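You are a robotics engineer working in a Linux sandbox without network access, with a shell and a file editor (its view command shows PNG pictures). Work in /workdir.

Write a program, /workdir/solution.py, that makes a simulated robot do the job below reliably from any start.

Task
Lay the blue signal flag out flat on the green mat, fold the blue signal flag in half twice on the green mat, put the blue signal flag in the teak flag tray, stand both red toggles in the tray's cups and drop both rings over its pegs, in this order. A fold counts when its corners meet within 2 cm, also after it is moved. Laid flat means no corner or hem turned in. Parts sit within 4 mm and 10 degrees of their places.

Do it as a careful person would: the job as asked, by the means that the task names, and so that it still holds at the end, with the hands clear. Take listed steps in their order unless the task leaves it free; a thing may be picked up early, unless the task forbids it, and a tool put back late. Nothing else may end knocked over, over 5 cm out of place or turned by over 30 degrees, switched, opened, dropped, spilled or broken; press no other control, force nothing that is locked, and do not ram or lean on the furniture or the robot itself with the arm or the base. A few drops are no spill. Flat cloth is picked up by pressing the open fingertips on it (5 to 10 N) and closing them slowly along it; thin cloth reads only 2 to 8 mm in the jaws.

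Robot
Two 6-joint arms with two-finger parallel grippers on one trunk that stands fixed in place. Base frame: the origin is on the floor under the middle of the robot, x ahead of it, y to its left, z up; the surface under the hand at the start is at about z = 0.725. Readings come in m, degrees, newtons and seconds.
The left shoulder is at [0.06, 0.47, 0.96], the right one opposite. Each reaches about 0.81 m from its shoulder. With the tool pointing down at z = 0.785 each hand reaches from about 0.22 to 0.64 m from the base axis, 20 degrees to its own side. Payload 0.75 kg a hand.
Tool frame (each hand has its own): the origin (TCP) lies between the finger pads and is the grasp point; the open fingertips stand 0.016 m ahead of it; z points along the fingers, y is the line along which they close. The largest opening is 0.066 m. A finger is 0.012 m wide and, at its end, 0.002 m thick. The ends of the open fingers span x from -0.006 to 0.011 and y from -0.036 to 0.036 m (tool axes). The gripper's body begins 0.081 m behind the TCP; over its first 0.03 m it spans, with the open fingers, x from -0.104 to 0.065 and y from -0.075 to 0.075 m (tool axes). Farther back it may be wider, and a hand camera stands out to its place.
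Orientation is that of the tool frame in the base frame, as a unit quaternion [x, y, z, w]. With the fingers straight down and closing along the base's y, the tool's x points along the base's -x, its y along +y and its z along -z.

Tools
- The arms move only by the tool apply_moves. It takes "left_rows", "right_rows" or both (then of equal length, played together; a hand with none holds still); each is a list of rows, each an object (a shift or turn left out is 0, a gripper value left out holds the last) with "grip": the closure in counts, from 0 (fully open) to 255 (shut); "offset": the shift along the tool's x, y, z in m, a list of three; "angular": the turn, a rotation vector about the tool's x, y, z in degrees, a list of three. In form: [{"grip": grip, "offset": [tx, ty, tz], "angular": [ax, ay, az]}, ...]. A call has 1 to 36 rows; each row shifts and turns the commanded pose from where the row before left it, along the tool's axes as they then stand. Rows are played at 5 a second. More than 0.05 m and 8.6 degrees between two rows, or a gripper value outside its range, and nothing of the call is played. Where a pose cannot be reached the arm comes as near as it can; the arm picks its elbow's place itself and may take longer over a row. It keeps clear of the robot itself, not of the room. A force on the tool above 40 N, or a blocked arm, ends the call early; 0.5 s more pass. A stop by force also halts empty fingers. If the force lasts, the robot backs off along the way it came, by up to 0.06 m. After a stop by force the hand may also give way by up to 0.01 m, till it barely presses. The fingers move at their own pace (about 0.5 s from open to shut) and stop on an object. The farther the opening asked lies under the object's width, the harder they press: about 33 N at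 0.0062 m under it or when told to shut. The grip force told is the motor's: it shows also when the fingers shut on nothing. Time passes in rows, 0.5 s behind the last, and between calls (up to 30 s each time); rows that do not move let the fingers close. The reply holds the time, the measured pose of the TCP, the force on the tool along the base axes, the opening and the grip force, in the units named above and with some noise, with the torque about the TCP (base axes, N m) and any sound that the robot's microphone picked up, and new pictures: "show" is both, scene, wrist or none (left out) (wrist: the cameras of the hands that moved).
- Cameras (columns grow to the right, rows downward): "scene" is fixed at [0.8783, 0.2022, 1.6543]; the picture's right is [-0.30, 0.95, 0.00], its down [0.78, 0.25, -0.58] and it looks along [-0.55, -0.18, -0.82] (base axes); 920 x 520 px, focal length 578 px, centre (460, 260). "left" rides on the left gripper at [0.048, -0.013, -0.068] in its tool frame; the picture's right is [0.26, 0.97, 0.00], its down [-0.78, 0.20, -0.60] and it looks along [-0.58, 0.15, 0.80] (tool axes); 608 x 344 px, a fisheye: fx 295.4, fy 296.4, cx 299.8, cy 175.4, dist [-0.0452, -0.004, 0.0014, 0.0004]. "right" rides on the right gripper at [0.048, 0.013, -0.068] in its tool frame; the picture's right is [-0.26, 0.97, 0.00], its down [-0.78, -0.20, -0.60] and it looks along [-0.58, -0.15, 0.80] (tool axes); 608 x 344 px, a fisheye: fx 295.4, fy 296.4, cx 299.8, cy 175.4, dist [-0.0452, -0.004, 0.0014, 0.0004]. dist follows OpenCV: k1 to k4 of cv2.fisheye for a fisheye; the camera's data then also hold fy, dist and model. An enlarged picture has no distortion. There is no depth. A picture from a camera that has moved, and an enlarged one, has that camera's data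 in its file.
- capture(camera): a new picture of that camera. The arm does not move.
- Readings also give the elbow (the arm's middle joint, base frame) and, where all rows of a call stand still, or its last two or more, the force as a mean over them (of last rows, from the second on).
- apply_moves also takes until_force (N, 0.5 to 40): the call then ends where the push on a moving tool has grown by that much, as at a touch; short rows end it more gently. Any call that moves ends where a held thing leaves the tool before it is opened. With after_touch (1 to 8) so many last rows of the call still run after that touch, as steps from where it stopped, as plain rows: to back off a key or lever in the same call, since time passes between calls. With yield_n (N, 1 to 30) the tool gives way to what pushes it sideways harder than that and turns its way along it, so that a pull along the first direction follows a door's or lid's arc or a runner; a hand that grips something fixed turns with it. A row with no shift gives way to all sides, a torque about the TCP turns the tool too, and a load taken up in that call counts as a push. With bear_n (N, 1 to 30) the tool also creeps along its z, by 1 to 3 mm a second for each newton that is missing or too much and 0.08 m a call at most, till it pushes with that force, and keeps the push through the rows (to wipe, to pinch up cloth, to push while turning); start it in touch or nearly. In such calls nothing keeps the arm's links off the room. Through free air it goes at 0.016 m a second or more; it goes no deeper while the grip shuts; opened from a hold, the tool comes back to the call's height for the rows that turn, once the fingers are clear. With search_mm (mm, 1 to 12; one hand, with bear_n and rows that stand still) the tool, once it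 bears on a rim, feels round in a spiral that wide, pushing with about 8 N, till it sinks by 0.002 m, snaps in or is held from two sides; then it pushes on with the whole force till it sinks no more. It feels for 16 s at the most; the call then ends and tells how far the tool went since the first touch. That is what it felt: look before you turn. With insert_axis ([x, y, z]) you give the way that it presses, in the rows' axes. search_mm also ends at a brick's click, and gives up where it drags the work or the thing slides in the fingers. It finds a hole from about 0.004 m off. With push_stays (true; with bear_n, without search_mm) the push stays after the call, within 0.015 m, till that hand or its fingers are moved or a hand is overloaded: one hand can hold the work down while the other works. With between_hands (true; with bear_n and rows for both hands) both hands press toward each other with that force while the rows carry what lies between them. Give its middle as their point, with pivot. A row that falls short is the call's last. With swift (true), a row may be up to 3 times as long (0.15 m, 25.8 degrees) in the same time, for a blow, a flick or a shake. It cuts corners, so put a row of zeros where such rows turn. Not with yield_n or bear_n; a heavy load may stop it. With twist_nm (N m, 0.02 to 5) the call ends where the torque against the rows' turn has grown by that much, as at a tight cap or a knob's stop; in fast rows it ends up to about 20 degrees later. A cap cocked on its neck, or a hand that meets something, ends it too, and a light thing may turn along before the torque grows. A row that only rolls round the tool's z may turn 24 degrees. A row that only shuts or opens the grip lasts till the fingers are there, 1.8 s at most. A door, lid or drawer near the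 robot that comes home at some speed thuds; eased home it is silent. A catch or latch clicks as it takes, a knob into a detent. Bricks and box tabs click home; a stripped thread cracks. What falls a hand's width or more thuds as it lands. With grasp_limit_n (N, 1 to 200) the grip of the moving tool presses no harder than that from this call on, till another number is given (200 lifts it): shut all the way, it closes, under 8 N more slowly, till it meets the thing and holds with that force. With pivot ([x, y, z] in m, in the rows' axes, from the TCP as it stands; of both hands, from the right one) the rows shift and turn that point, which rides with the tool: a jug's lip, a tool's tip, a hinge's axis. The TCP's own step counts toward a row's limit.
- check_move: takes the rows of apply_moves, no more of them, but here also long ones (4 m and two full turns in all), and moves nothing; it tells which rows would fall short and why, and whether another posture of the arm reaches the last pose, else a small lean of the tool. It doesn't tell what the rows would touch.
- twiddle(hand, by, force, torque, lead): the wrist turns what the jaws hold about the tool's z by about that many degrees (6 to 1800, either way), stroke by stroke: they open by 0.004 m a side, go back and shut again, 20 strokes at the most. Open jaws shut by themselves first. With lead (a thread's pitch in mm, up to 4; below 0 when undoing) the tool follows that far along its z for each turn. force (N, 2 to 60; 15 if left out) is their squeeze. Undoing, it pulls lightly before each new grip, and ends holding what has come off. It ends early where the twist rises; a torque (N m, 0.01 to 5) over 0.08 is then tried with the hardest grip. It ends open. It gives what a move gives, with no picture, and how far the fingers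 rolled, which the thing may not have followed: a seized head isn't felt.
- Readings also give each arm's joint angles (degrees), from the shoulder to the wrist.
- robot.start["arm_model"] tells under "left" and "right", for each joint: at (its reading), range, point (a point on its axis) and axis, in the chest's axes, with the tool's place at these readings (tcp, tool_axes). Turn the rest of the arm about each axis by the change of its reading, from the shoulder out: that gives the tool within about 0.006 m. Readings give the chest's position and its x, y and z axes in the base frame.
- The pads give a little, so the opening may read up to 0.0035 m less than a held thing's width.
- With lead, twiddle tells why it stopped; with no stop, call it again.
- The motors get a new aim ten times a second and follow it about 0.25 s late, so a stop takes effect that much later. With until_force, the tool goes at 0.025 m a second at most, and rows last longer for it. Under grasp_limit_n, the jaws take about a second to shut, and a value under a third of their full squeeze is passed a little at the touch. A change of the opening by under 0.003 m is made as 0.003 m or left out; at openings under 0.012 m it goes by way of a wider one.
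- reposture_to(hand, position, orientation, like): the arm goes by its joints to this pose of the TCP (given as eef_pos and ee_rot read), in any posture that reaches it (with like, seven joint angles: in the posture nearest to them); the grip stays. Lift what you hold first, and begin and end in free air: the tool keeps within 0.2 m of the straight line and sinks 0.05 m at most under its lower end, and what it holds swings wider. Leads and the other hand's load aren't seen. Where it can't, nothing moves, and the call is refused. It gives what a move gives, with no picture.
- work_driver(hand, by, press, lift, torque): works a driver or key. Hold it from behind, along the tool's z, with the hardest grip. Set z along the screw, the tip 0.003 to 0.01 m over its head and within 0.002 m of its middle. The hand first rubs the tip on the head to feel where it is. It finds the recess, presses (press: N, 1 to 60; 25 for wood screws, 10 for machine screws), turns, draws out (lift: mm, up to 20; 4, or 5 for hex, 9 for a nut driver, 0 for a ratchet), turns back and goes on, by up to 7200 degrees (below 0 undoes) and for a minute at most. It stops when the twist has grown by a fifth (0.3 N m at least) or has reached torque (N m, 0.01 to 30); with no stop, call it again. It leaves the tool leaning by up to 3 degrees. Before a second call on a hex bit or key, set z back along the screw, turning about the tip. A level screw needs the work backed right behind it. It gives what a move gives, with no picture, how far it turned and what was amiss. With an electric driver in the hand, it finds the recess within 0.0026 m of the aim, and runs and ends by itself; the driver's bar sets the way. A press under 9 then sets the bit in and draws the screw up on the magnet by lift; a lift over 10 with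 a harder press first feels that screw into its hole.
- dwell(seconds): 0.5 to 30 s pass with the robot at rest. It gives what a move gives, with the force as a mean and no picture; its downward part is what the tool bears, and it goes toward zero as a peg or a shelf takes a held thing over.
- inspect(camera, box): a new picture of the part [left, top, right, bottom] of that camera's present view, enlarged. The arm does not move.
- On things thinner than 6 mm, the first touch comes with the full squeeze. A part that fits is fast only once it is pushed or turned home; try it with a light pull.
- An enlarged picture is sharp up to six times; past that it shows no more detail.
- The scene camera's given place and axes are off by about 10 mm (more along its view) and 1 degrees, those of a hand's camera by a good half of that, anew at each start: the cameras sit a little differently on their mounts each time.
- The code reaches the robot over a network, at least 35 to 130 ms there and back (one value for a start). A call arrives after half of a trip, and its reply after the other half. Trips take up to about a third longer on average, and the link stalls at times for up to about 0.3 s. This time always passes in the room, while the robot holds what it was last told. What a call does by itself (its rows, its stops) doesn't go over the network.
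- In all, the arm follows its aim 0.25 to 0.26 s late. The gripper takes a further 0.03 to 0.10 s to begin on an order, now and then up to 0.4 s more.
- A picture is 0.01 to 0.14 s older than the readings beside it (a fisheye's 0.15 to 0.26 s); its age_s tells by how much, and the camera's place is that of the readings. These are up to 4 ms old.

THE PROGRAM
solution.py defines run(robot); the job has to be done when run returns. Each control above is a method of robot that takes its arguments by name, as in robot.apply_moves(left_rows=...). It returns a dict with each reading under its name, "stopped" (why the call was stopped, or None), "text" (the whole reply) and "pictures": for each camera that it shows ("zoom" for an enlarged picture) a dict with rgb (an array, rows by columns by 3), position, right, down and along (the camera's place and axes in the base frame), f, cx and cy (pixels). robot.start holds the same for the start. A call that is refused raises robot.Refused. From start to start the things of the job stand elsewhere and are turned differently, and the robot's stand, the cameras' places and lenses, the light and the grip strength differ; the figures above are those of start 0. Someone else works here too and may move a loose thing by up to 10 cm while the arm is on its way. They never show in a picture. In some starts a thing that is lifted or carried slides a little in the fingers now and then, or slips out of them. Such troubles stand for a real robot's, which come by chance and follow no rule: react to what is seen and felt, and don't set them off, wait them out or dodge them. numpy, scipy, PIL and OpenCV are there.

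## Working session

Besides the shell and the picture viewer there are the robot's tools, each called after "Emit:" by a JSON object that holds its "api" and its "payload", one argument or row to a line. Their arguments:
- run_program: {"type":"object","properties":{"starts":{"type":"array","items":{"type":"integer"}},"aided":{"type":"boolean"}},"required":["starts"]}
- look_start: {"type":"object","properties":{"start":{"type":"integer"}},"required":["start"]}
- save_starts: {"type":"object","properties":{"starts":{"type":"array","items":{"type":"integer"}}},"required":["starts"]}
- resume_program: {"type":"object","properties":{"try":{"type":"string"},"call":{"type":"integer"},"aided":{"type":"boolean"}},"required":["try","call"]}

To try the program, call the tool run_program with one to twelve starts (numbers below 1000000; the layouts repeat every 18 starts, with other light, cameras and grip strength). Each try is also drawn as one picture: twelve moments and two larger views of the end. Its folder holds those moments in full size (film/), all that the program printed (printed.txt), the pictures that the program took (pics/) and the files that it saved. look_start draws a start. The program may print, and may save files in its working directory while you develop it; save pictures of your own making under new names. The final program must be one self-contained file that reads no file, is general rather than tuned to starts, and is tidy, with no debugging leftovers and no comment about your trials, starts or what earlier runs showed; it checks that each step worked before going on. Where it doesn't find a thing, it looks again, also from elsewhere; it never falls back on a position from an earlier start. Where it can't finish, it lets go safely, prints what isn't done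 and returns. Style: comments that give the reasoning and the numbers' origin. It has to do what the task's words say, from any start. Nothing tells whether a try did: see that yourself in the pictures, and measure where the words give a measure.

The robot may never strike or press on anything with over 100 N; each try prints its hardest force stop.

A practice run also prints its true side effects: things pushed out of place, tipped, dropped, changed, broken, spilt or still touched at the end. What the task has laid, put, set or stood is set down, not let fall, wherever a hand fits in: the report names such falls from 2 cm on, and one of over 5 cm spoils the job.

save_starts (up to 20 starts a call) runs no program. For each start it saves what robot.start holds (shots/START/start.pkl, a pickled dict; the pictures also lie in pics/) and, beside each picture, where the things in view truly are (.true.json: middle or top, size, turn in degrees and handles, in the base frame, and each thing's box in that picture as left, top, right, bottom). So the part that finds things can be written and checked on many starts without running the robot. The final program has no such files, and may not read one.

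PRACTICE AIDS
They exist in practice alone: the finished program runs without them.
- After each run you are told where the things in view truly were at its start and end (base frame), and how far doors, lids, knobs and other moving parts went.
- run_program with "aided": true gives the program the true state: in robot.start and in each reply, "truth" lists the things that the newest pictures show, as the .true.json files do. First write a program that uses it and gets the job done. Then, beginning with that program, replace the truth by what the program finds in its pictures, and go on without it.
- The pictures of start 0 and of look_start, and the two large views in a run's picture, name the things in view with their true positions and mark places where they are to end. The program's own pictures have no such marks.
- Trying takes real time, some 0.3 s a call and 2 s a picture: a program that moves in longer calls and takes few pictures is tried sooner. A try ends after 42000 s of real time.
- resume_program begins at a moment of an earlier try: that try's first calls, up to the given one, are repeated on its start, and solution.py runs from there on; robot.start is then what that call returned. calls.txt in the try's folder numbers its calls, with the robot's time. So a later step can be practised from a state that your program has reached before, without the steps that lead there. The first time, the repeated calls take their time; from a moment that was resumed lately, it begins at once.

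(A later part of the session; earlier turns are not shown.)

```bash
cd /workdir; cat dev/devtools.py dev/xcommon.py dev/x11.py dev/build.py dev/fake.py dev/mont.py
```

```text
import pickle, os, time, traceback
np.set_printoptions(suppress=True,linewidth=200,precision=4)
_f=open("log.txt","w")
def log(*a):
    _f.write(" ".join(str(i) for i in a)+"\n"); _f.flush()
def thing(r,name): return [t for t in r.get('truth',[]) if t['name']==name]
def logflag(rig,tag=''):
    f=thing(rig.reply,'blue signal flag')
    if f: f=f[0]; log('   flag',tag,f['own_corners'],'open',f['lies_open'],'top',f['top_z'])
    return f
def logarm(rig,tag,goals=None):
    for a in goals or rig.arms:
        log(f"{tag:9s}{a.name[0]} t{rig.reply['t']:.1f} tip",tips_of(a.pose).round(4),'err',((tips_of(a.pose)-tips_of(goals[a]))*1000).round(1) if goals else '','F',a.force,'w',a.width,rig.reply[a.name+'_grasp_force'],rig.reply['stopped'] or '')
def save_cal(rig,mat,name='cal.pkl'):
    pickle.dump(dict(bal=[c.balance for c in [rig.scene]+rig.arms],fingers=[a.fingers for a in rig.arms],mat=mat.place,scene=rig.scene.mount,arms={a.name:(a.offsets,a.mount,a.command,a.grip) for a in rig.arms}),open(name,'wb'))
def load_cal(rig,name,cmd=False):
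    d=pickle.load(open(name,'rb')); rig.scene.mount=d['scene']
    for c,b in zip([rig.scene]+rig.arms,d['bal']): c.balance=b
    for a,f in zip(rig.arms,d['fingers']): a.fingers=f
    for a in rig.arms:
        a.offsets,a.mount=d['arms'][a.name][:2]
        if cmd: a.command,a.grip=d['arms'][a.name][2:]
    return Mat(*d['mat'])

_n=[0]
def snap(rig,tag,c=(0.42,0.02),half=0.26,z=TABLE):
    P=rig.scene_view.pixels(np.array([[c[0]+a*half*0.8,c[1]+b*half,z] for a in(-1,1) for b in(-1,1)]))
    v=rig.look(rig.scene,np.r_[np.maximum(P.min(0),0),np.minimum(P.max(0),[919,519])])
    keep(v,tag); return v
def keep(v,tag):
    _n[0]+=1; cv2.imwrite(f's{_n[0]:02d}_{tag}.jpg',np.clip(v.rgb[...,::-1],0,255).astype(np.uint8))
START=int(os.getcwd().split('start')[-1].split('_')[0])
V=START//18
FAKE=False
def corners(rig,off,stage=0):
    if FAKE and stage==1: return np.array([[.27,.19,TABLE],[.27,-.18,TABLE],[.57,-.18,TABLE],[.57,.19,TABLE]])
    if FAKE and stage==2: return np.array([[.425,.19,TABLE],[.425,-.18,TABLE],[.425,-.18,TABLE],[.425,.19,TABLE]])
    return np.c_[np.array(thing(rig.reply,'blue signal flag')[0]['own_corners'])[:,:2]+off,np.full(4,TABLE)]
def gaps(rig,tag):
    f=thing(rig.reply,'blue signal flag')
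    if not f: return
    f=f[0]; C=np.array(f['own_corners']); D=np.linalg.norm(C[:,None]-C,axis=2)*1000
    log('   GAPS',tag,'t',rig.reply['t'],C.tolist(),'open',f['lies_open'],'top',f['top_z'],'| 03',((C[3]-C[0])*1000).round(),'12',((C[2]-C[1])*1000).round(),'01',((C[1]-C[0])*1000).round(),'max',D.max().round())
VIEWS=[]
def pack(v): return dict(rgb=np.clip(v.rgb,0,255).astype(np.uint8),focal=v.focal,centre=v.centre,dist=v.dist,pose=v.pose)
def shot(rig,tag,c=(0.42,0.0),half=0.27):
    v=snap(rig,tag,c,half); VIEWS.append((tag,'scene',pack(v),thing(rig.reply,'blue signal flag'))); return v
def wrist(rig,arm,tag):
    v=rig.look(arm); keep(v,tag+arm.name[0]); VIEWS.append((tag,arm.name,pack(v),thing(rig.reply,'blue signal flag'))); return v
def viewpoint(arm,target,dist,yaw,lean):
    R=attitude(yaw,lean); d=R@unit([-0.36,arm.side*0.15,0.92]); return frame(R,target-d*dist-R@np.array([0.048,-arm.side*0.013,-0.068]))
def park(a): return frame(attitude(0),[0.27,a.side*0.42,0.93])
def check(paths,tag):
    for a,P in paths.items():
        q=a.joints; out=[]
        for T in P:
            q,ok=a.solve(T,q); out.append(f"{a.stretch(T):.3f}{'' if ok else '!!'}({np.degrees(q[3]):.0f},{np.degrees(q[4]):.0f},{np.degrees(q[5]):.0f})p{platform_gap(T)*1000:.0f}")
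        log('   reach',tag,a.name[0],*out)
    if len(paths)==2: log('   handgap',[round(hand_gap(A,B)*1000) for A,B in zip(*paths.values())])
def release(rig,arms,way):
    rig.hold(arms,1,jaws={a:0.02 for a in arms})
    rig.move({a:[shifted(a.pose,way*0.04+UP*0.012),shifted(a.pose,way*0.045+UP*0.07)] for a in arms},0.08)
def run(robot):
    try: run2(robot)
    finally: pickle.dump(VIEWS,open('views.pkl','wb'))
def rel(rig,tag,w,off,bar):
    """corners relative to the hands: behind the bar, across, height"""
    f=thing(rig.reply,'blue signal flag')
    if not f: return
    C=np.array(f[0]['own_corners'])+np.r_[off,0]; m=np.mean([tips_of(a.pose) for a in rig.arms],axis=0)
    a,b=[tips_of(a.pose) for a in rig.arms]; u=unit((a-b)*[1,1,0]); back=np.cross(u,UP)
    if back[0]<0: back=-back
    log(f"   REL {tag:10s} x{m[0]:.3f} h{(a[2]-TABLE)*1000:.0f},{(b[2]-TABLE)*1000:.0f} back",((C-m)@back*1000).round(),'across',((C-m)@u*1000).round(),'z',((C[:,2]-TABLE)*1000).round(),rig.reply['stopped'] or '')
def rolled(T,r):
    ax=unit(np.cross(T[:3,1],UP)); return tips_at(tips_of(T),turn(ax*(np.radians(r)-np.arcsin(T[2,1])))@T[:3,:3])
def rock(rig,rolls,F,rows=2):
    rig.run({a:a.line([rolled(a.pose,r)],[rows]) for a,r in rolls.items()},rest=1,push={a:-UP*F for a in rolls})
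def vfit(rig,arms,F):
    d={}
    for r in (1.8,-1.8):
        rock(rig,{a:r for a in arms},F)
        for a in arms: d.setdefault(a,[]).append((slope(a),tips_of(a.pose)[2]))
    v={a:(p[0][0]+p[1][0])/2-(p[0][1]-p[1][1])/0.068 for a,p in d.items()}
    log('   VFIT',[f'{a.name[0]} {np.degrees(x):.2f}' for a,x in v.items()])
    rock(rig,{a:np.degrees(x) for a,x in v.items()},F); return v
def let_up(rig,arms):
    rig.run({a:[a.joints]*2 for a in arms},push={a:-UP*1.0 for a in arms})
    rig.move({a:[shifted(a.pose,UP*0.004),shifted(a.pose,UP*0.008),shifted(a.pose,UP*0.035)] for a in arms},0.1)
def flatten(rig,mat,off,x0=0.27):
    L,R=rig.arms
    C=corners(rig,off); my=mat.place[1]
    eL=unit(C[3]-C[0]); eR=unit(C[2]-C[1]); s=0.135; F=6
    pL=C[0]+s*eL+0.012*np.cross(eL,UP); pR=C[1]+s*eR-0.02*np.cross(eR,UP)
    G={L:tips_at(pL,attitude(bearing(eL)-90,10)),R:tips_at(pR,attitude(bearing(eR)+90,10))}
    rig.move(lifted(G,0.08),0.22)
    press(rig,G,F,within=0.004)
    iL=(tips_of(L.pose)-C[0])@np.cross(eL,UP); iR=-(tips_of(R.pose)-C[1])@np.cross(eR,UP)
    def spread(W): return {L:tips_at([x0+s,my+W/2-iL,TABLE],attitude(-90,10)),R:tips_at([x0+s,my-W/2+iR,TABLE],attitude(90,10))}
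    drag(rig,spread(0.366),F); gaps(rig,'drag')
    let_up(rig,rig.arms); gaps(rig,'FLAT')
def rel(rig,tag,off):
    f=thing(rig.reply,'blue signal flag')
    if not f: return
    C=np.array(f[0]['own_corners'])+np.r_[off,0]; m=np.mean([tips_of(a.pose) for a in rig.arms],axis=0)
    a,b=[tips_of(a.pose) for a in rig.arms]; u=unit((a-b)*[1,1,0]); back=np.cross(u,UP)
    if back[0]<0: back=-back
    log(f"   REL {tag:10s} x{m[0]:.3f} h{(a[2]-TABLE)*1000:.0f},{(b[2]-TABLE)*1000:.0f} back",((C-m)@back*1000).round(),'across',((C-m)@u*1000).round(),'z',((C[:,2]-TABLE)*1000).round(),rig.reply['stopped'] or '')
def rel1(rig,tag,off,arm,way):
    f=thing(rig.reply,'blue signal flag')
    if not f: return
    f=f[0]; C=np.array(f['own_corners'])+np.r_[off,0]; m=tips_of(arm.pose); D=np.linalg.norm(C[:,None]-C,axis=2)*1000; ac=np.cross(UP,way); ac=ac if ac[0]>0 else -ac
    log(f"   REL {tag:9s} h{(m[2]-TABLE)*1000:.0f} back",((C-m)@-way*1000).round(),'across',((C-m)@ac*1000).round(),'z',((C[:,2]-TABLE)*1000).round(),'MAX',D.max().round(),'open',f['lies_open'],'top',f['top_z'],'w',arm.width,(rig.reply['stopped'] or '')[:50])
def close_up(rig,tag,p,r):
    c=rig.scene_view.pixels(np.array(p)); h=r/np.linalg.norm(p-rig.scene_view.eye)*rig.scene_view.focal[0]
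    v=rig.look(rig.scene,np.clip([c[0]-h*1.3,c[1]-h,c[0]+h*1.3,c[1]+h],0,[919,519,919,519])); keep(v,tag); VIEWS.append((tag,'scene',pack(v),thing(rig.reply,'blue signal flag')))
def swift(rig,P): return rig.run({a:a.line(p,[1]*len(p)) for a,p in P.items()},swift=True,free=False)
def fold1(rig,mat,off,lip='sweep',bias=-0.001,inset=0.016,ex=0.335,w0=JAW):
    L,R=rig.arms; my=mat.place[1]
    C=corners(rig,off,1); mL=(C[0]+C[3])/2; mR=(C[1]+C[2])/2; u=unit(mL-mR); way=np.cross(UP,u)
    G={L:tips_at(mL-inset*u-bias*way,attitude(bearing(-u),0)),R:tips_at(mR+inset*u-bias*way,attitude(bearing(u),0))}
    press(rig,G,10); pinch(rig,[L,R],10); C=corners(rig,off,1)
    for a,e in ((L,(0,3)),(R,(1,2))): log('   PINCH 1',a.name[0],'w',a.width,'d',[round(abs((C[i]-tips_of(a.pose))@way)*1000) for i in e])
    G={L:shifted(G[L],u*0.0015),R:shifted(G[R],-u*0.0015)}
    bar=Bar(G,way); sw=wrapped(180-bearing(way)); l=0.117; w=np.array([-1,0]); D=0.235; e=np.array([ex,my])
    rig.move(bar.path([(bar.middle,0.04),(bar.middle,l+0.03)]),0.1)
    t,te,he=(25,42,0.03) if lip=='high' else (25,15,0.014)
    def S(s,h): return (e-w*(D-s),h,sw,t+(te-t)*s/D)
    P=bar.path([S(0,l+0.03)]); check(P,'start'); rig.move(P,0.12,rest=3); rel(rig,'hang',off)
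    P=bar.path([S(*x) for x in [(0.09,l-0.005),(0.175,0.06),(0.21,0.04),(0.228,max(he,0.025)),(D,he)]]); check(P,'fling'); swift(rig,P); rel(rig,'L1',off)
    if lip=='sweep':
        rig.move(bar.path([(e,0.02,sw,0)]),0.05,jaws={L:0.045,R:0.045},rest=1)
        rig.move(bar.path([(e+w*0.028,0.022,sw,0),(e+w*0.040,0.012,sw,0),(e+w*0.043,0.001,sw,0)]),0.05,free=False)
        rig.run({a:[a.joints]*2 for a in rig.arms},push={a:-UP*4 for a in rig.arms}); gaps(rig,'pat')
        let_up(rig,rig.arms)
    else: release(rig,[L,R],at(w,0)*0.5)
    gaps(rig,'FOLD1')
def run2(robot):
    rig=Rig(robot); L,R=rig.arms
    mat=load_cal(rig,f'/workdir/runs/010_start{START}/cal.pkl'); rig.scene_view=View(robot.start['pictures']['scene'],rig.scene)
    off=mat.place[:2]-thing(robot.start,'green mat')[0]['top'][:2]; my=mat.place[1]
    lip,ins,lean,F,first=[('sweep',15,20,10,'f'),('sweep',15,30,10,'c'),('sweep',15,-20,10,'f'),('sweep',30,20,10,'f'),('sweep',30,-20,16,'c'),('sweep',55,20,10,'c'),
       ('sweep',15,20,18,'f'),('high',15,-20,10,'c'),('high',30,30,6,'f'),('none',10,30,16,'c'),('high',45,-20,10,'f'),('sweep',45,30,16,'f')][V%12]
    log('mode',lip,ins,lean,F,first)
    flatten(rig,mat,off); fold1(rig,mat,off,lip)
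    rig.move({L:frame(attitude(-90,20),[0.38,my+0.3,0.88]),R:shifted(R.pose,[0.04,-0.1,0.1])},0.22,jaws={L:0.04,R:JAW}); shot(rig,'fold1')
    C=corners(rig,off,2)
    if FAKE: C[:,0]=0.452
    mL=(C[0]+C[3])/2; mR=(C[1]+C[2])/2; u=unit(mL-mR); a0=np.cross(u,UP); hem=(mL+mR)/2
    hem=hem+a0*max(0,0)
    p=hem-a0*ins/1000; T=tips_at(p,attitude(bearing(a0)+(180 if lean<0 else 0),lean)); G={R:T}
    if lean<0: rig.move({R:shifted(tips_at(p,attitude(135,0)),[0,-0.08,0.1])},0.22)
    P={R:[shifted(T,UP*0.06),T]}; check(P,'pinch2'); rig.move({R:P[R][0]},0.22)
    press(rig,G,F,clear=0.008); rel1(rig,'pressed',off,R,-u)
    stroke(rig,[R],SHUTTING[:4],F); close_up(rig,'half',p,0.06)
    stroke(rig,[R],SHUTTING[4:],F); rel1(rig,'shut',off,R,-u); close_up(rig,'shut',p,0.06); wrist(rig,R,'shut2')
    l=0.157; D=0.24; Y=np.array([0,1.,0]); sw=wrapped(-90-bearing(-u))
    bar=Bar(G,-u); rig.move(bar.path([(p,0.04)]),0.08); close_up(rig,'up',p+UP*0.03,0.08)
    rig.move(bar.path([(p,l+0.06)]),0.12,rest=1); rel1(rig,'hang',off,R,-u); wrist(rig,R,'hang'); close_up(rig,'hang',p+UP*0.1,0.15)
    t=thing(robot.start,'teak flag tray inside'); t=t[0]['top'][:2] if t else (0.408,-0.359); tc=at(np.array(t)+off,0.731); ty=24; A=heading(ty); Lf=heading(ty+90)
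    X=0.42-ins/1000; ye=my-0.125; ty0=ty; ty=ty if lean>0 else 0; tl=1 if lean>0 else 0
    def fling(k):
        h0=l+0.03+(0.015 if ins<35 else 0)
        def S(s,h): return ((X,ye+D-s),h,sw,28-16*s/D)
        P=bar.path([((X,my),h0+0.01,sw,10),S(0,h0)]); check(P,'start'); rig.move(P,0.15,rest=3); rel1(rig,'hang',off,R,-Y)
        st=[[(0.10,l-0.005),(0.19,0.06),(0.22,0.03),(D,0.016)],[(0.10,l+0.005),(D-0.012,0.07),(D-0.005,0.03),(D,0.016)]][k]
        P=bar.path([S(*x) for x in st]); check(P,'fling'); swift(rig,P); rig.hold([R],1); rel1(rig,f'FLING{k}',off,R,-Y)
    def comb():
        rim=tc+0.122*Lf+A*(0.06-ins/1000); 
        P=bar.path([(rim-0.07*Lf,l+0.07,sw+ty,0),(rim-0.07*Lf,l+0.05,sw+ty,-10),(rim+0.0*Lf,0.15,sw+ty,-20),(rim+0.07*heading(100),0.08,sw+10,-25),((rim[0],rim[1]+0.15),0.04,sw,-20),((rim[0],rim[1]+0.23),0.016,sw,0)])
        check(P,'comb'); rig.move({R:P[R][0]},0.2); rig.move({R:P[R][1:4]},0.1); close_up(rig,'comb',rim+UP*0.03,0.15); rig.move({R:P[R][4:]},0.1); rel1(rig,'COMB',off,R,Y)
        rig.move(bar.path([((rim[0],rim[1]+0.15),l+0.04,sw,0)]),0.15)
    def smoothe():
        q=tips_of(R.pose); C=corners(rig,off,2).mean(0); C[0]-=0.022
        if FAKE: C=q+[0,0.15,0]
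        for dy in np.arange(0.06,0.13,0.005):
            s=at((X-0.03+ins/1000,q[1]+dy),TABLE); T=tips_at(s,attitude(-90,30))
            if min(hand_gap(shifted(T,UP*z),R.pose) for z in (0,0.02))>0.01: break
        log('gap ',dy,hand_gap(T,R.pose)); check({L:[T]},'sq')
        rig.move({L:shifted(T,[0,0.05,0.07])},0.2,jaws={L:0.03}); rig.move({L:[shifted(T,UP*0.02),shifted(T,UP*0.004)]},0.08,free=False); bear(rig,{L:3})
        drag(rig,{L:tips_at(at((s[0],q[1]+0.19),TABLE),T[:3,:3])},3,0.06); rig.move({L:[shifted(L.pose,UP*0.03),frame(attitude(-90,20),[0.38,my+0.3,0.88])]},0.2); rel1(rig,'SMOOTH',off,R,-Y)
    if first=='c': comb()
    fling(V%2); close_up(rig,'laid',at((X-0.04,ye+0.08),TABLE),0.14); smoothe(); close_up(rig,'smooth',at((X-0.04,ye+0.08),TABLE),0.14)
    rig.move(bar.path([((X,ye+0.08),l+0.04,sw,0)]),0.15)
    if first=='f': comb()
    fling(1-V%2)
    held=R.pose; rig.hold([R],2,jaws={R:0.03}); rig.move({R:shifted(held,UP*0.06)},0.1); rel1(rig,'FREE',off,R,-Y); close_up(rig,'free',at((X-0.04,ye+0.08),TABLE),0.14)
    rig.move({R:shifted(held,-UP*0.008)},0.08,jaws={R:0.04},free=False); rig.hold([R],3,jaws={R:0}); rig.hold([R],1); rel1(rig,'again',off,R,-Y)
    rim=tc+0.122*Lf+A*(0.065-ins/1000); end=rim-0.205*Lf; dl=(-12 if lean==30 else 8 if lean<0 else 0)
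    P=bar.path([((X,ye),0.03,sw,10),(rim+0.03*Lf,0.065,sw+ty-10,10*tl,dl),(rim-0.08*Lf,0.06,sw+ty,0,dl),(end,0.035,sw+ty,0,dl),(end,0.018,sw+ty,0,dl)]); check(P,'carry'); rig.move(P,0.08); rel1(rig,'in',off,R,-Lf)
    rig.hold([R],2,jaws={R:0.025}); rig.move({R:shifted(R.pose,UP*0.08)},0.08); rel1(rig,'TRAY',off,R,-Lf)
"""build.py [experiment.py]: solution.py = src/*.py (+ dev helpers + experiment)"""
import sys,glob
s='\n\n'.join(open(f).read() for f in sorted(glob.glob('/workdir/src/*.py')))
open('/workdir/dev/sol.py','w').write(s)
if len(sys.argv)>1: s+='\n\n'+open('/workdir/dev/devtools.py').read()+'\n\n'+'\n\n'.join(open(f).read() for f in sys.argv[1:])
open('/workdir/solution.py','w').write(s)
compile(s,'solution.py','exec')
"""A kinematic stand-in for syntax/reach checks: replays pictures, moves perfectly."""
import pickle,sys,os,numpy as np,json
from scipy.spatial.transform import Rotation as Rot
class Fake:
    class Refused(Exception): pass
    def __init__(s,start):
        s.start=pickle.load(open(f'/workdir/shots/{start}/start.pkl','rb')); s.start['truth']=json.load(open(f'/workdir/shots/{start}/pics/000_scene.true.json'))['things']; s.r=dict(s.start)
    def apply_moves(s,**k):
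        r=dict(s.r)
        for h in('left','right'):
            p=np.array(r[h+'_eef_pos']);R=Rot.from_quat(r[h+'_ee_rot']);rows=k.get(h+'_rows',[]); assert len(rows)<=36
            for w in rows:
                assert np.linalg.norm(w['offset'])<=0.05*(3 if k.get('swift') else 1) and np.linalg.norm(w['angular'])<=8.6*(3 if k.get('swift') else 1) and 0<=w.get('grip',0)<=255,w
                p=p+R.apply(w['offset']);R=R*Rot.from_rotvec(w['angular'],degrees=True); r['t']+=0.2/len([x for x in k if x.endswith('rows')])
                a=s.arms[h]; q,ok=a.solve(s.S.frame(R.as_matrix(),p),np.radians(r[h+'_joint angles'])[a.real]); 
                if not ok: print('unreachable',h,p)
                J=np.zeros(7);J[a.real]=np.degrees(q);r[h+'_joint angles']=J
                if 'grip' in w: r[h+'_grip_width']=0.066*(1-w['grip']/255)
            r[h+'_eef_pos']=p;r[h+'_ee_rot']=R.as_quat(); r[h+'_ft_force']=[0,0,s.arms[h].felt]
        r['t']+=0.5; s.r=r; return r
    def capture(s,camera): return s.r
    def inspect(s,camera,box): return {'pictures':{'zoom':s.start['pictures'][camera]}}
if __name__=='__main__':
    st=int(sys.argv[1]); d=f'/tmp/fake_start{st}'; os.makedirs(d,exist_ok=True); os.chdir(d); sys.path.insert(0,'/workdir')
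    import solution as S
    f=Fake(st%18); f.S=S; f.arms={h:S.Arm(h,f.start) for h in('left','right')}
    for a in f.arms.values(): a.felt=0
    S.STIFFNESS=S.STIFFNESS*1e4; S.STICTION=S.STICTION*1e-3; S.bear=lambda *a:None
    def cal(rig):
        for a in rig.arms: a.fingers=None
        return S.Mat(*f.start['truth'][1]['top'][:2],0)
    S.FAKE=True; S.calibrate=cal; S.load_cal=lambda rig,*a,**k: cal(rig); S.run(f); print('t',f.r['t'])
import sys, cv2, numpy as np
def mont(ims, cols=2, w=None, out='/workdir/dev/m.png', labels=None):
    ims=[cv2.imread(i) if isinstance(i,str) else i for i in ims]
    w=w or max(i.shape[1] for i in ims)
    ims=[cv2.resize(i,(w,int(i.shape[0]*w/i.shape[1])),interpolation=cv2.INTER_AREA if w<i.shape[1] else cv2.INTER_CUBIC) for i in ims]
    if labels:
        for i,l in zip(ims,labels): cv2.putText(i,str(l),(4,16),0,0.5,(0,0,0),3); cv2.putText(i,str(l),(4,16),0,0.5,(0,255,255),1)
    rows=[]
    for k in range(0,len(ims),cols):
        r=ims[k:k+cols]; h=max(i.shape[0] for i in r)
        r=[np.pad(i,((0,h-i.shape[0]),(0,0),(0,0))) for i in r]
        r+= [np.zeros_like(r[0])]*(cols-len(r))
        rows.append(np.hstack(r))
    cv2.imwrite(out,np.vstack(rows))
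if __name__=='__main__':
    import os
    mont(sys.argv[3:],int(sys.argv[1]),int(sys.argv[2]),labels=[os.path.basename(a)[:-4] for a in sys.argv[3:]])
```

```bash
cd /workdir; ls runs/014_start72/ runs/014_start72/*/ | head -60; python3 dev/mont.py 4 480 $(for s in 0 18 36 54 72 90 108 126 144 162 180 198; do ls runs/014_start$s/s01_fold1.jpg; done)
```

```text
runs/014_start72/:
calls.txt
film
film.png
log.txt
pics
printed.txt
s01_fold1.jpg
s02_half.jpg
s03_shut.jpg
s04_shut2r.jpg
s05_up.jpg
s06_hangr.jpg
s07_hang.jpg
s08_comb.jpg
s09_laid.jpg
s10_smooth.jpg
s11_free.jpg
solution.py
views.pkl

runs/014_start72/film/:
00_0s.png
01_11s.png
02_16s.png
03_27s.png
04_38s.png
05_49s.png
06_55s.png
07_68s.png
08_82s.png
09_95s.png
10_102s.png
11_111s.png

runs/014_start72/pics/:
000_left.json
000_left.png
000_right.json
000_right.png
000_scene.json
000_scene.png
037_zoom.json
037_zoom.png
054_zoom.json
054_zoom.png
058_zoom.json
058_zoom.png
059_right.json
059_right.png
062_zoom.json
062_zoom.png
064_right.json
064_right.png
065_zoom.json
065_zoom.png
069_zoom.json
069_zoom.png
076_zoom.json
076_zoom.png
```

View /workdir/dev/m.png

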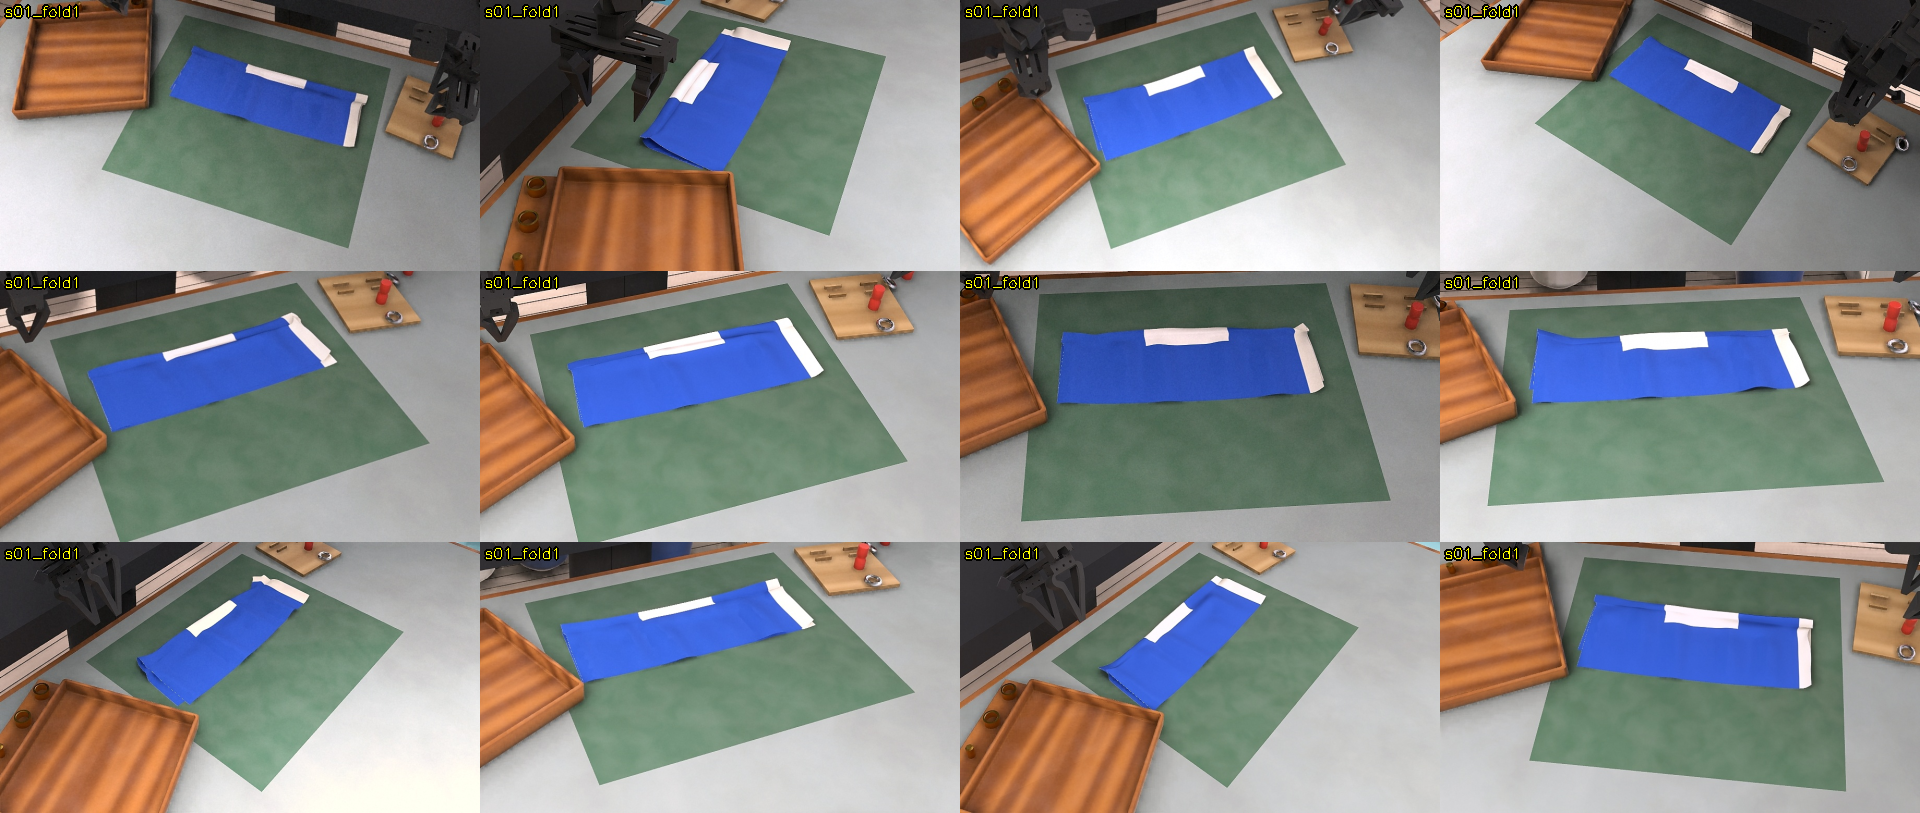

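```bash
cd /workdir; python3 dev/mont.py 4 480 $(for s in 54 72 90 108 144 180 198 0; do ls runs/014_start$s/*smooth.jpg;  done; for s in 72 144 180 198; do ls runs/014_start$s/s07_hang.jpg;  done); for s in 72 144 180 198; do echo == $s; grep -E "REL|GAPS|PINCH" runs/014_start$s/log.txt | cut -c1-230 | sed 's/\[\[.*\]\]//' | tail -16; done
```

```text
== 72
   REL L1         x0.338 h18,17 back [ 98. 104. 102.  97.] across [ 192. -186. -188.  186.] z [ 3.  0.  0. 12.] 
   GAPS pat t 35.9  open 0.43 top 0.766 | 03 [-24. -27.  38.] 12 [-2.  1.  1.] 01 [  11. -379.   -3.] max 379.0
   GAPS FOLD1 t 38.4  open 0.43 top 0.744 | 03 [-13.  -8.  16.] 12 [-2.  1.  1.] 01 [  12. -379.   -3.] max 379.0
   REL pressed   h2 back [ 192. -188. -187.  184.] across [36. 30. 28. 22.] z [ 3.  0.  1. 18.] MAX 380.0 open 0.43 top 0.743 w 0.0657 
   REL shut      h1 back [ 151. -126. -126.  144.] across [59. 76. 75. 47.] z [ 2.  0.  1. 18.] MAX 278.0 open 0.36 top 0.754 w 0.0023 
   REL hang      h214 back [ 14.  10. -10.  57.] across [65. 70. 82. 46.] z [67. 85. 96. 85.] MAX 77.0 open 0.09 top 0.957 w 0.0023 
   REL COMB      h12 back [140. 127. 126. 132.] across [68. 75. 76. 61.] z [0. 0. 1. 0.] MAX 16.0 open 0.19 top 0.754 w 0.0023 
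   REL hang      h210 back [ 13.  11. -34.  14.] across [75. 77. 80. 67.] z [74. 87. 92. 84.] MAX 51.0 open 0.07 top 0.952 w 0.0023 
   REL FLING0    h19 back [130. 122.  80. 124.] across [76. 72. 73. 65.] z [1. 0. 0. 5.] MAX 50.0 open 0.19 top 0.761 w 0.0023 
   REL SMOOTH    h17 back [125. 124.  80. 123.] across [62. 63. 66. 53.] z [7. 3. 0. 7.] MAX 46.0 open 0.16 top 0.758 w 0.0023 
   REL hang      h202 back [  0.  -6. -25.  31.] across [60. 55. 57. 61.] z [ 74.  68. 100.  91.] MAX 57.0 open 0.06 top 0.942 w 0.0023 
   REL FLING1    h19 back [125. 127.  82. 124.] across [56. 53. 59. 47.] z [7. 0. 0. 5.] MAX 45.0 open 0.15 top 0.76 w 0.0023 
   REL FREE      h77 back [127. 128.  84. 127.] across [58. 55. 61. 49.] z [6. 0. 0. 5.] MAX 45.0 open 0.16 top 0.75 w 0.03 
   REL again     h13 back [132. 133.  89. 131.] across [52. 48. 56. 43.] z [7. 0. 0. 5.] MAX 45.0 open 0.16 top 0.751 w 0.0019 
   REL in        h16 back [116. 119.  86. 120.] across [70. 69. 71. 62.] z [36. 29. 20. 34.] MAX 38.0 open 0.15 top 0.761 w 0.0019 
   REL TRAY      h91 back [117. 119.  87. 119.] across [72. 71. 73. 63.] z [36. 29. 20. 33.] MAX 36.0 open 0.16 top 0.761 w 0.0247 
== 144
   REL hang       x0.571 h152,154 back [ 5. -2. 57. 34.] across [ 179. -182. -179.  182.] z [57. 59. 74. 65.] 
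   REL L1         x0.339 h33,32 back [84. 82. 94. 92.] across [ 183. -196. -181.  192.] z [ 2.  0.  0. 11.] 
   GAPS FOLD1 t 35.1  open 0.42 top 0.745 | 03 [ 5.  6. 11.] 12 [12. 16.  0.] 01 [  -4. -379.   -2.] max 385.0
   REL pressed   h4 back [ 182. -197. -181.  188.] across [26. 23. 36. 31.] z [ 2.  0.  0. 13.] MAX 385.0 open 0.42 top 0.745 w 0.0659 
   REL shut      h4 back [ 120. -148. -132.  125.] across [79. 64. 73. 84.] z [ 2.  0.  0. 13.] MAX 274.0 open 0.35 top 0.759 w 0.0022 
   REL hang      h217 back [  8.  14. -35.  33.] across [62. 59. 69. 67.] z [81. 64. 83. 80.] MAX 68.0 open 0.08 top 0.971 w 0.0022 
   REL hang      h212 back [ 17.  23. -31.  39.] across [69. 77. 72. 72.] z [80. 68. 80. 80.] MAX 70.0 open 0.08 top 0.964 w 0.0022 
   REL FLING0    h19 back [126. 141. 124. 131.] across [68. 68. 76. 71.] z [ 2.  7.  1. 13.] MAX 20.0 open 0.19 top 0.773 w 0.0022 
   REL SMOOTH    h16 back [125. 139. 126. 117.] across [59. 64. 70. 66.] z [ 4.  7.  1. 11.] MAX 22.0 open 0.16 top 0.769 w 0.0022 
   REL COMB      h14 back [124. 151. 140. 127.] across [46. 50. 54. 60.] z [1. 0. 0. 0.] MAX 27.0 open 0.16 top 0.762 w 0.0022 
   REL hang      h207 back [ -2.   0. -31.  21.] across [54. 55. 59. 67.] z [79. 53. 68. 80.] MAX 54.0 open 0.05 top 0.959 w 0.0022 
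   REL FLING1    h18 back [110. 130. 116. 106.] across [59. 61. 69. 72.] z [ 4. 12.  1. 13.] MAX 26.0 open 0.15 top 0.77 w 0.0022 
   REL FREE      h78 back [115. 135. 121. 111.] across [56. 58. 66. 69.] z [ 4. 12.  1. 13.] MAX 26.0 open 0.16 top 0.761 w 0.0302 
   REL again     h14 back [107. 123. 113.  97.] across [54. 55. 64. 69.] z [ 6. 12.  1. 12.] MAX 30.0 open 0.14 top 0.755 w 0.0022 
   REL in        h16 back [108. 125. 118. 100.] across [45. 45. 51. 60.] z [11. 17.  7. 17.] MAX 29.0 open 0.15 top 0.762 w 0.0022 
   REL TRAY      h92 back [112. 128. 121. 103.] across [46. 45. 51. 61.] z [10. 17.  7. 17.] MAX 29.0 open 0.15 top 0.761 w 0.0252 
== 180
   REL hang       x0.570 h154,153 back [-15. -18.  29.  24.] across [ 181. -178. -183.  178.] z [41. 50. 44. 49.] 
   REL L1         x0.340 h33,34 back [ 96.  86. 100.  99.] across [ 186. -193. -187.  191.] z [0. 0. 0. 8.] 
   GAPS FOLD1 t 38.5  open 0.43 top 0.744 | 03 [1. 3. 8.] 12 [13.  7.  0.] 01 [  -1. -379.   -3.] max 382.0
   REL pressed   h1 back [ 186. -193. -186.  190.] across [44. 39. 51. 45.] z [ 2.  0.  0. 11.] MAX 383.0 open 0.43 top 0.744 w 0.0656 
   REL shut      h1 back [ 150. -135. -130.  152.] across [52. 74. 84. 53.] z [ 3.  0.  0. 11.] MAX 288.0 open 0.35 top 0.761 w 0.0022 
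   REL hang      h216 back [ 16.  14. -13.  35.] across [63. 60. 76. 62.] z [73. 77. 83. 72.] MAX 51.0 open 0.08 top 0.967 w 0.0022 
   REL hang      h196 back [30. 28.  0. 48.] across [68. 73. 89. 63.] z [59. 62. 69. 59.] MAX 55.0 open 0.09 top 0.943 w 0.0022 
   REL FLING0    h16 back [142. 139. 129. 147.] across [61. 60. 76. 57.] z [ 7.  5.  1. 17.] MAX 31.0 open 0.2 top 0.768 w 0.0022 
   REL SMOOTH    h14 back [143. 141. 134. 131.] across [53. 51. 61. 49.] z [10.  2.  0. 12.] MAX 17.0 open 0.17 top 0.759 w 0.0022 
   REL COMB      h14 back [134. 134. 130. 136.] across [62. 64. 74. 43.] z [0. 0. 4. 1.] MAX 32.0 open 0.15 top 0.758 w 0.0022 
   REL hang      h192 back [33. 30. 15. 33.] across [59. 53. 69. 39.] z [54. 53. 57. 49.] MAX 36.0 open 0.05 top 0.933 w 0.0022 
   REL FLING1    h18 back [119. 121. 116. 123.] across [57. 51. 64. 37.] z [17. 12.  1. 21.] MAX 34.0 open 0.15 top 0.762 w 0.0022 
   REL FREE      h78 back [120. 122. 117. 124.] across [58. 52. 65. 38.] z [17. 12.  1. 21.] MAX 34.0 open 0.16 top 0.759 w 0.03 
   REL again     h14 back [114. 117. 112. 109.] across [55. 49. 62. 42.] z [17. 12.  1. 13.] MAX 24.0 open 0.15 top 0.76 w 0.0019 
   REL in        h15 back [136. 141. 139.  88.] across [81. 77. 87. 68.] z [19. 20.  7. 27.] MAX 58.0 open 0.17 top 0.768 w 0.0019 
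   REL TRAY      h93 back [137. 141. 139.  89.] across [81. 78. 88. 70.] z [20. 19.  7. 27.] MAX 57.0 open 0.17 top 0.767 w 0.0248 
== 198
   REL L1         x0.339 h15,18 back [101.  88. 119. 114.] across [ 187. -192. -186.  189.] z [ 2.  0.  0. 12.] 
   GAPS pat t 39.9  open 0.46 top 0.743 | 03 [13.  0. 13.] 12 [31.  6.  0.] 01 [ -19. -379.   -3.] max 381.0
   GAPS FOLD1 t 42.4  open 0.47 top 0.743 | 03 [13.  0. 14.] 12 [31.  5.  0.] 01 [ -21. -378.   -3.] max 380.0
   REL pressed   h5 back [ 188. -192. -185.  188.] across [37. 29. 60. 50.] z [ 3.  0.  0. 16.] MAX 381.0 open 0.47 top 0.743 w 0.066 
   REL shut      h5 back [ 153. -158. -152.  152.] across [41. 33. 64. 53.] z [ 3.  0.  0. 15.] MAX 311.0 open 0.38 top 0.765 w 0.0077 
   REL hang      h224 back [ 11.  14. -17.  38.] across [59. 41. 76. 75.] z [77. 69. 81. 87.] MAX 55.0 open 0.09 top 0.973 w 0.002 
   REL hang      h192 back [25. 25. -8. 46.] across [65. 47. 83. 79.] z [50. 40. 52. 62.] MAX 55.0 open 0.1 top 0.944 w 0.002 
   REL FLING1    h21 back [125. 136. 122. 125.] across [67. 46. 79. 77.] z [ 4.  5.  1. 14.] MAX 36.0 open 0.2 top 0.779 w 0.002 
   REL SMOOTH    h17 back [138. 147. 135. 131.] across [55. 37. 65. 63.] z [ 6.  4.  3. 12.] MAX 32.0 open 0.17 top 0.765 w 0.002 
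   REL COMB      h14 back [139. 150. 143. 138.] across [44. 34. 61. 52.] z [0. 0. 0. 0.] MAX 28.0 open 0.17 top 0.755 w 0.002 
   REL hang      h191 back [26. 22. 22. 21.] across [47. 41. 68. 60.] z [45. 38. 48. 49.] MAX 29.0 open 0.05 top 0.932 w 0.002 
   REL FLING0    h20 back [129. 137. 120. 127.] across [63. 52. 81. 72.] z [12. 16.  9.  9.] MAX 34.0 open 0.16 top 0.764 w 0.002 
   REL FREE      h79 back [128. 137. 121. 125.] across [59. 49. 78. 68.] z [12. 17. 10.  9.] MAX 34.0 open 0.18 top 0.764 w 0.03 
   REL again     h19 back [121. 129. 113. 117.] across [60. 50. 79. 69.] z [12. 17. 10.  9.] MAX 34.0 open 0.18 top 0.764 w 0.0 
   REL in        h16 back [404. 416. 389. 397.] across [147. 141. 161. 153.] z [12. 17. 10.  9.] MAX 34.0 open 0.18 top 0.764 w 0.0 
   REL TRAY      h95 back [406. 417. 391. 399.] across [151. 145. 165. 157.] z [12. 17. 10.  9.] MAX 34.0 open 0.18 top 0.764 w 0.025 
```

View /workdir/dev/m.png

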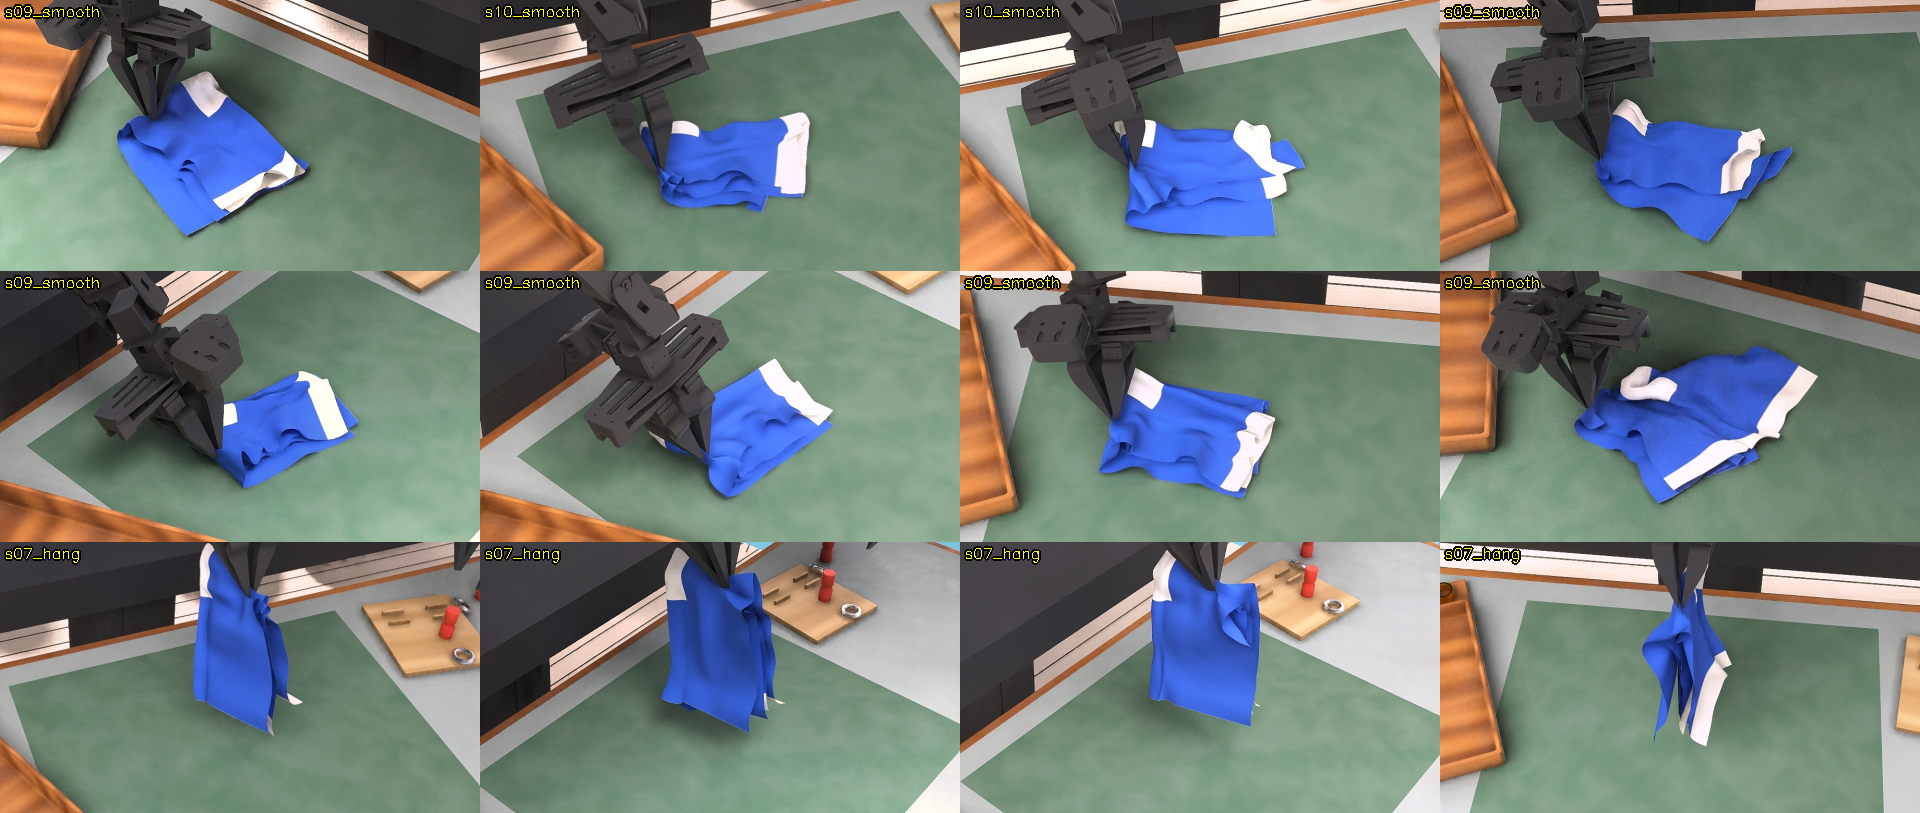

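```bash
cd /workdir; cat dev/x4.py | cut -c1-260; ls runs/007_start0 runs/006_start0 runs/009_start0 | grep -v '^$' | tr '\n' ' '
```

```text
V=START//18
def corners(rig,off): return np.c_[np.array(thing(rig.reply,'blue signal flag')[0]['own_corners'])[:,:2]+off,np.full(4,TABLE)]
def gaps(rig,tag):
    f=logflag(rig,tag); C=np.array(f['own_corners'])
    log('   GAPS',tag,'03',((C[3]-C[0])*1000).round(),'12',((C[2]-C[1])*1000).round(),'01',((C[1]-C[0])*1000).round(),'32',((C[2]-C[3])*1000).round())
def press(rig,G,w,force,z=0.002,hover=0.03):
    up={a:shifted(T,UP*hover) for a,T in G.items()}
    rig.move(up,0.22,jaws={a:w for a in G}); logarm(rig,'above',up)
    dn={a:shifted(T,UP*z) for a,T in G.items()}
    rig.move(dn,0.05,free=False); logarm(rig,'down',dn)
    rig.run({a:[a.joints]*3 for a in G},push={a:-UP*force for a in G}); logarm(rig,'bear',G)
def shut(rig,arms,mode):
    if mode==0:
        w0=arms[0].width
        ws=[0.052,0.04,0.028,0.016]; ws=[w for w in ws if w<w0-0.005]+[0,0]
        rig.play({a:[a.command]*len(ws) for a in arms},{a:[255*(1-w/JAW) for w in ws] for a in arms})
    else:
        rig.play({a:[a.command]*2 for a in arms},{a:[255,255] for a in arms},grasp_limit_n=40)
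    logarm(rig,'shut')
def drag(rig,G,force,mu=0.5,speed=0.05):
    P={a:force*(mu*unit((tips_of(T)-tips_of(a.pose))*[1,1,0])-UP) for a,T in G.items()}
    G={a:tips_at(at(tips_of(T),tips_of(a.pose)[2]),T[:3,:3]) for a,T in G.items()}
    rig.move(G,speed,push=P); logarm(rig,'drag',G)
def lay(rig,G,way,length,h,extra,tilt,back,zend,tag):
    "G: pinch poses; way: direction in which the fold edge travels"
    axis=np.cross(UP,way); P={}
    for a,T in G.items():
        p=at(tips_of(T),TABLE); R=T[:3,:3]; P[a]=[]
        def pose(s,z,t): return tips_at(p+way*s+UP*z,turn(axis*np.radians(t))@R)
        P[a]=[pose(0,0.04,0),pose(0,h,0),pose(-back,h,0)]
        s0=-back+extra
        P[a]+=[pose(s0,length-0.01,0),pose(s0+0.5*length,0.5*length+0.005,tilt*0.6),pose(s0+length+0.005,zend,tilt)]
    rig.move({a:P[a][:2] for a in G},0.08); logarm(rig,'lift',{a:P[a][1] for a in G}); gaps(rig,tag+'top'); snap(rig,tag+'top')
    rig.move({a:P[a][2:4] for a in G},0.08); gaps(rig,tag+'touch')
    rig.move({a:P[a][4:] for a in G},0.08); logarm(rig,'laid',{a:P[a][-1] for a in G}); gaps(rig,tag+'laid')
    rig.hold(list(G),1,jaws={a:0.02 for a in G})
    rig.move({a:[shifted(a.pose,way*0.045+UP*0.02),shifted(a.pose,way*0.05+UP*0.12+[0,a.side*0.05,0])] for a in G},0.12); gaps(rig,tag.upper()); snap(rig,tag)
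def run(robot):
    rig=Rig(robot); L,R=rig.arms
    mat=calibrate(rig); save_cal(rig,mat); rig.scene_view=View(robot.start['pictures']['scene'],rig.scene)
    off=mat.place[:2]-thing(robot.start,'green mat')[0]['top'][:2]; log('V',V,'mat',mat.place,off)
    C=corners(rig,off); my=mat.place[1]
    eL=unit(C[3]-C[0]); eR=unit(C[2]-C[1])
    s=[0.12,0.15,0.15][V%3]; F=[5,5,3][V%3]
    pL=C[0]+s*eL+0.012*np.cross(eL,UP); pR=C[1]+s*eR-0.02*np.cross(eR,UP)
    G={L:tips_at(pL,attitude(bearing(eL)-90,15)),R:tips_at(pR,attitude(bearing(eR)+90,15))}
    rig.move({a:shifted(T,UP*0.08) for a,T in G.items()},0.22)
    press(rig,G,JAW,F)
    W=0.376
    iL=(tips_of(L.pose)-C[0])@np.cross(eL,UP); iR=-(tips_of(R.pose)-C[1])@np.cross(eR,UP); log('insets',iL,iR)
    G={L:tips_at([0.425-0.15+s,my+W/2-iL,TABLE],attitude(-90,15)),R:tips_at([0.425-0.15+s,my-W/2+iR,TABLE],attitude(90,15))}
    drag(rig,G,F); logflag(rig)
    drag(rig,G,F,speed=0.02); logflag(rig)
    G={a:shifted(a.pose,UP*0.06) for a in rig.arms}; rig.move(G); logarm(rig,'up',G); logflag(rig,'FLAT'); snap(rig,'flat')
    # fold 1
    inset,w,h,extra,tilt=[(.02,.066,.14,.03,35),(.05,.066,.14,.03,35),(.08,.066,.14,.03,35),(.02,.05,.15,.03,35),(.05,.05,.15,.03,35),(.08,.05,.15,.03,35),
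       (.02,.066,.17,.05,35),(.05,.066,.17,.05,35),(.08,.066,.17,.05,35),(.05,.066,.12,.03,35),(.05,.066,.14,.03,0),(.05,.066,.14,.07,35)][V%12]
    C=corners(rig,off); mL=(C[0]+C[3])/2; mR=(C[1]+C[2])/2; u=unit(mL-mR); way=np.cross(UP,u)
    G={L:tips_at(mL-inset*u,attitude(bearing(-u),10)),R:tips_at(mR+inset*u,attitude(bearing(u),10))}
    if inset>0.06: G={L:tips_at(mL-inset*u,attitude(bearing(-u),25)),R:tips_at(mR+inset*u,attitude(bearing(u),25))}
    rig.move({a:shifted(T,UP*0.06) for a,T in G.items()},0.22)
    press(rig,G,w,6); shut(rig,[L,R],V%2); gaps(rig,'shut')
    lay(rig,G,way,0.15-w/2,h,extra,tilt,0.06+extra-0.03,0.012,'fold1')
    # fold 2
    F,along,h,extra=[(6,.5,.19,.03),(10,.5,.19,.03),(6,.5,.22,.05),(10,.5,.17,.03)][V%4]
    rig.move({L:frame(attitude(0),[0.3,0.4,0.95])},0.22)
    C=corners(rig,off); mL=(C[0]+C[3])/2; mR=(C[1]+C[2])/2; u=unit(mL-mR); 
    mid=(mL+mR)/2+np.cross(UP,u)*0.143*along
    G={R:tips_at(mid,attitude(bearing(u)-90,10))}
    rig.move({a:shifted(T,UP*0.08) for a,T in G.items()},0.22)
    press(rig,G,JAW,F,z=0.005,hover=0.045); shut(rig,[R],V%2); gaps(rig,'shut2')
    lay(rig,G,-u,0.19-JAW/2,h,extra,35,0.08+extra-0.03,0.016,'fold2')
    rig.move({R:frame(attitude(45,0),[0.33,my-0.13,0.9])},0.22); keep(rig.look(R),'Rtop')
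runs/006_start0: cal.pkl calls.txt film film.png log.txt pics printed.txt s01_flat.jpg s02_Lpress.jpg s03_apex.jpg s04_Llaid.jpg s05_fold1.jpg s06_Lpress2.jpg s07_apex2.jpg s08_fold2.jpg solution.py runs/007_start0: cal.pkl calls.txt film film.png log.txt pics printed.txt s01_flat.jpg s02_fold1top.jpg s03_fold1.jpg s04_fold2top.jpg s05_fold2.jpg s06_Rtop.jpg solution.py runs/009_start0: cal.pkl calls.txt film film.png log.txt pics printed.txt s01_flat.jpg s02_fold1.jpg s03_shut2.jpg s04_swung.jpg s05_fold2.jpg s06_fold2r.jpg s07_mid.jpg s08_trayr.jpg solution.py views.pkl 
```

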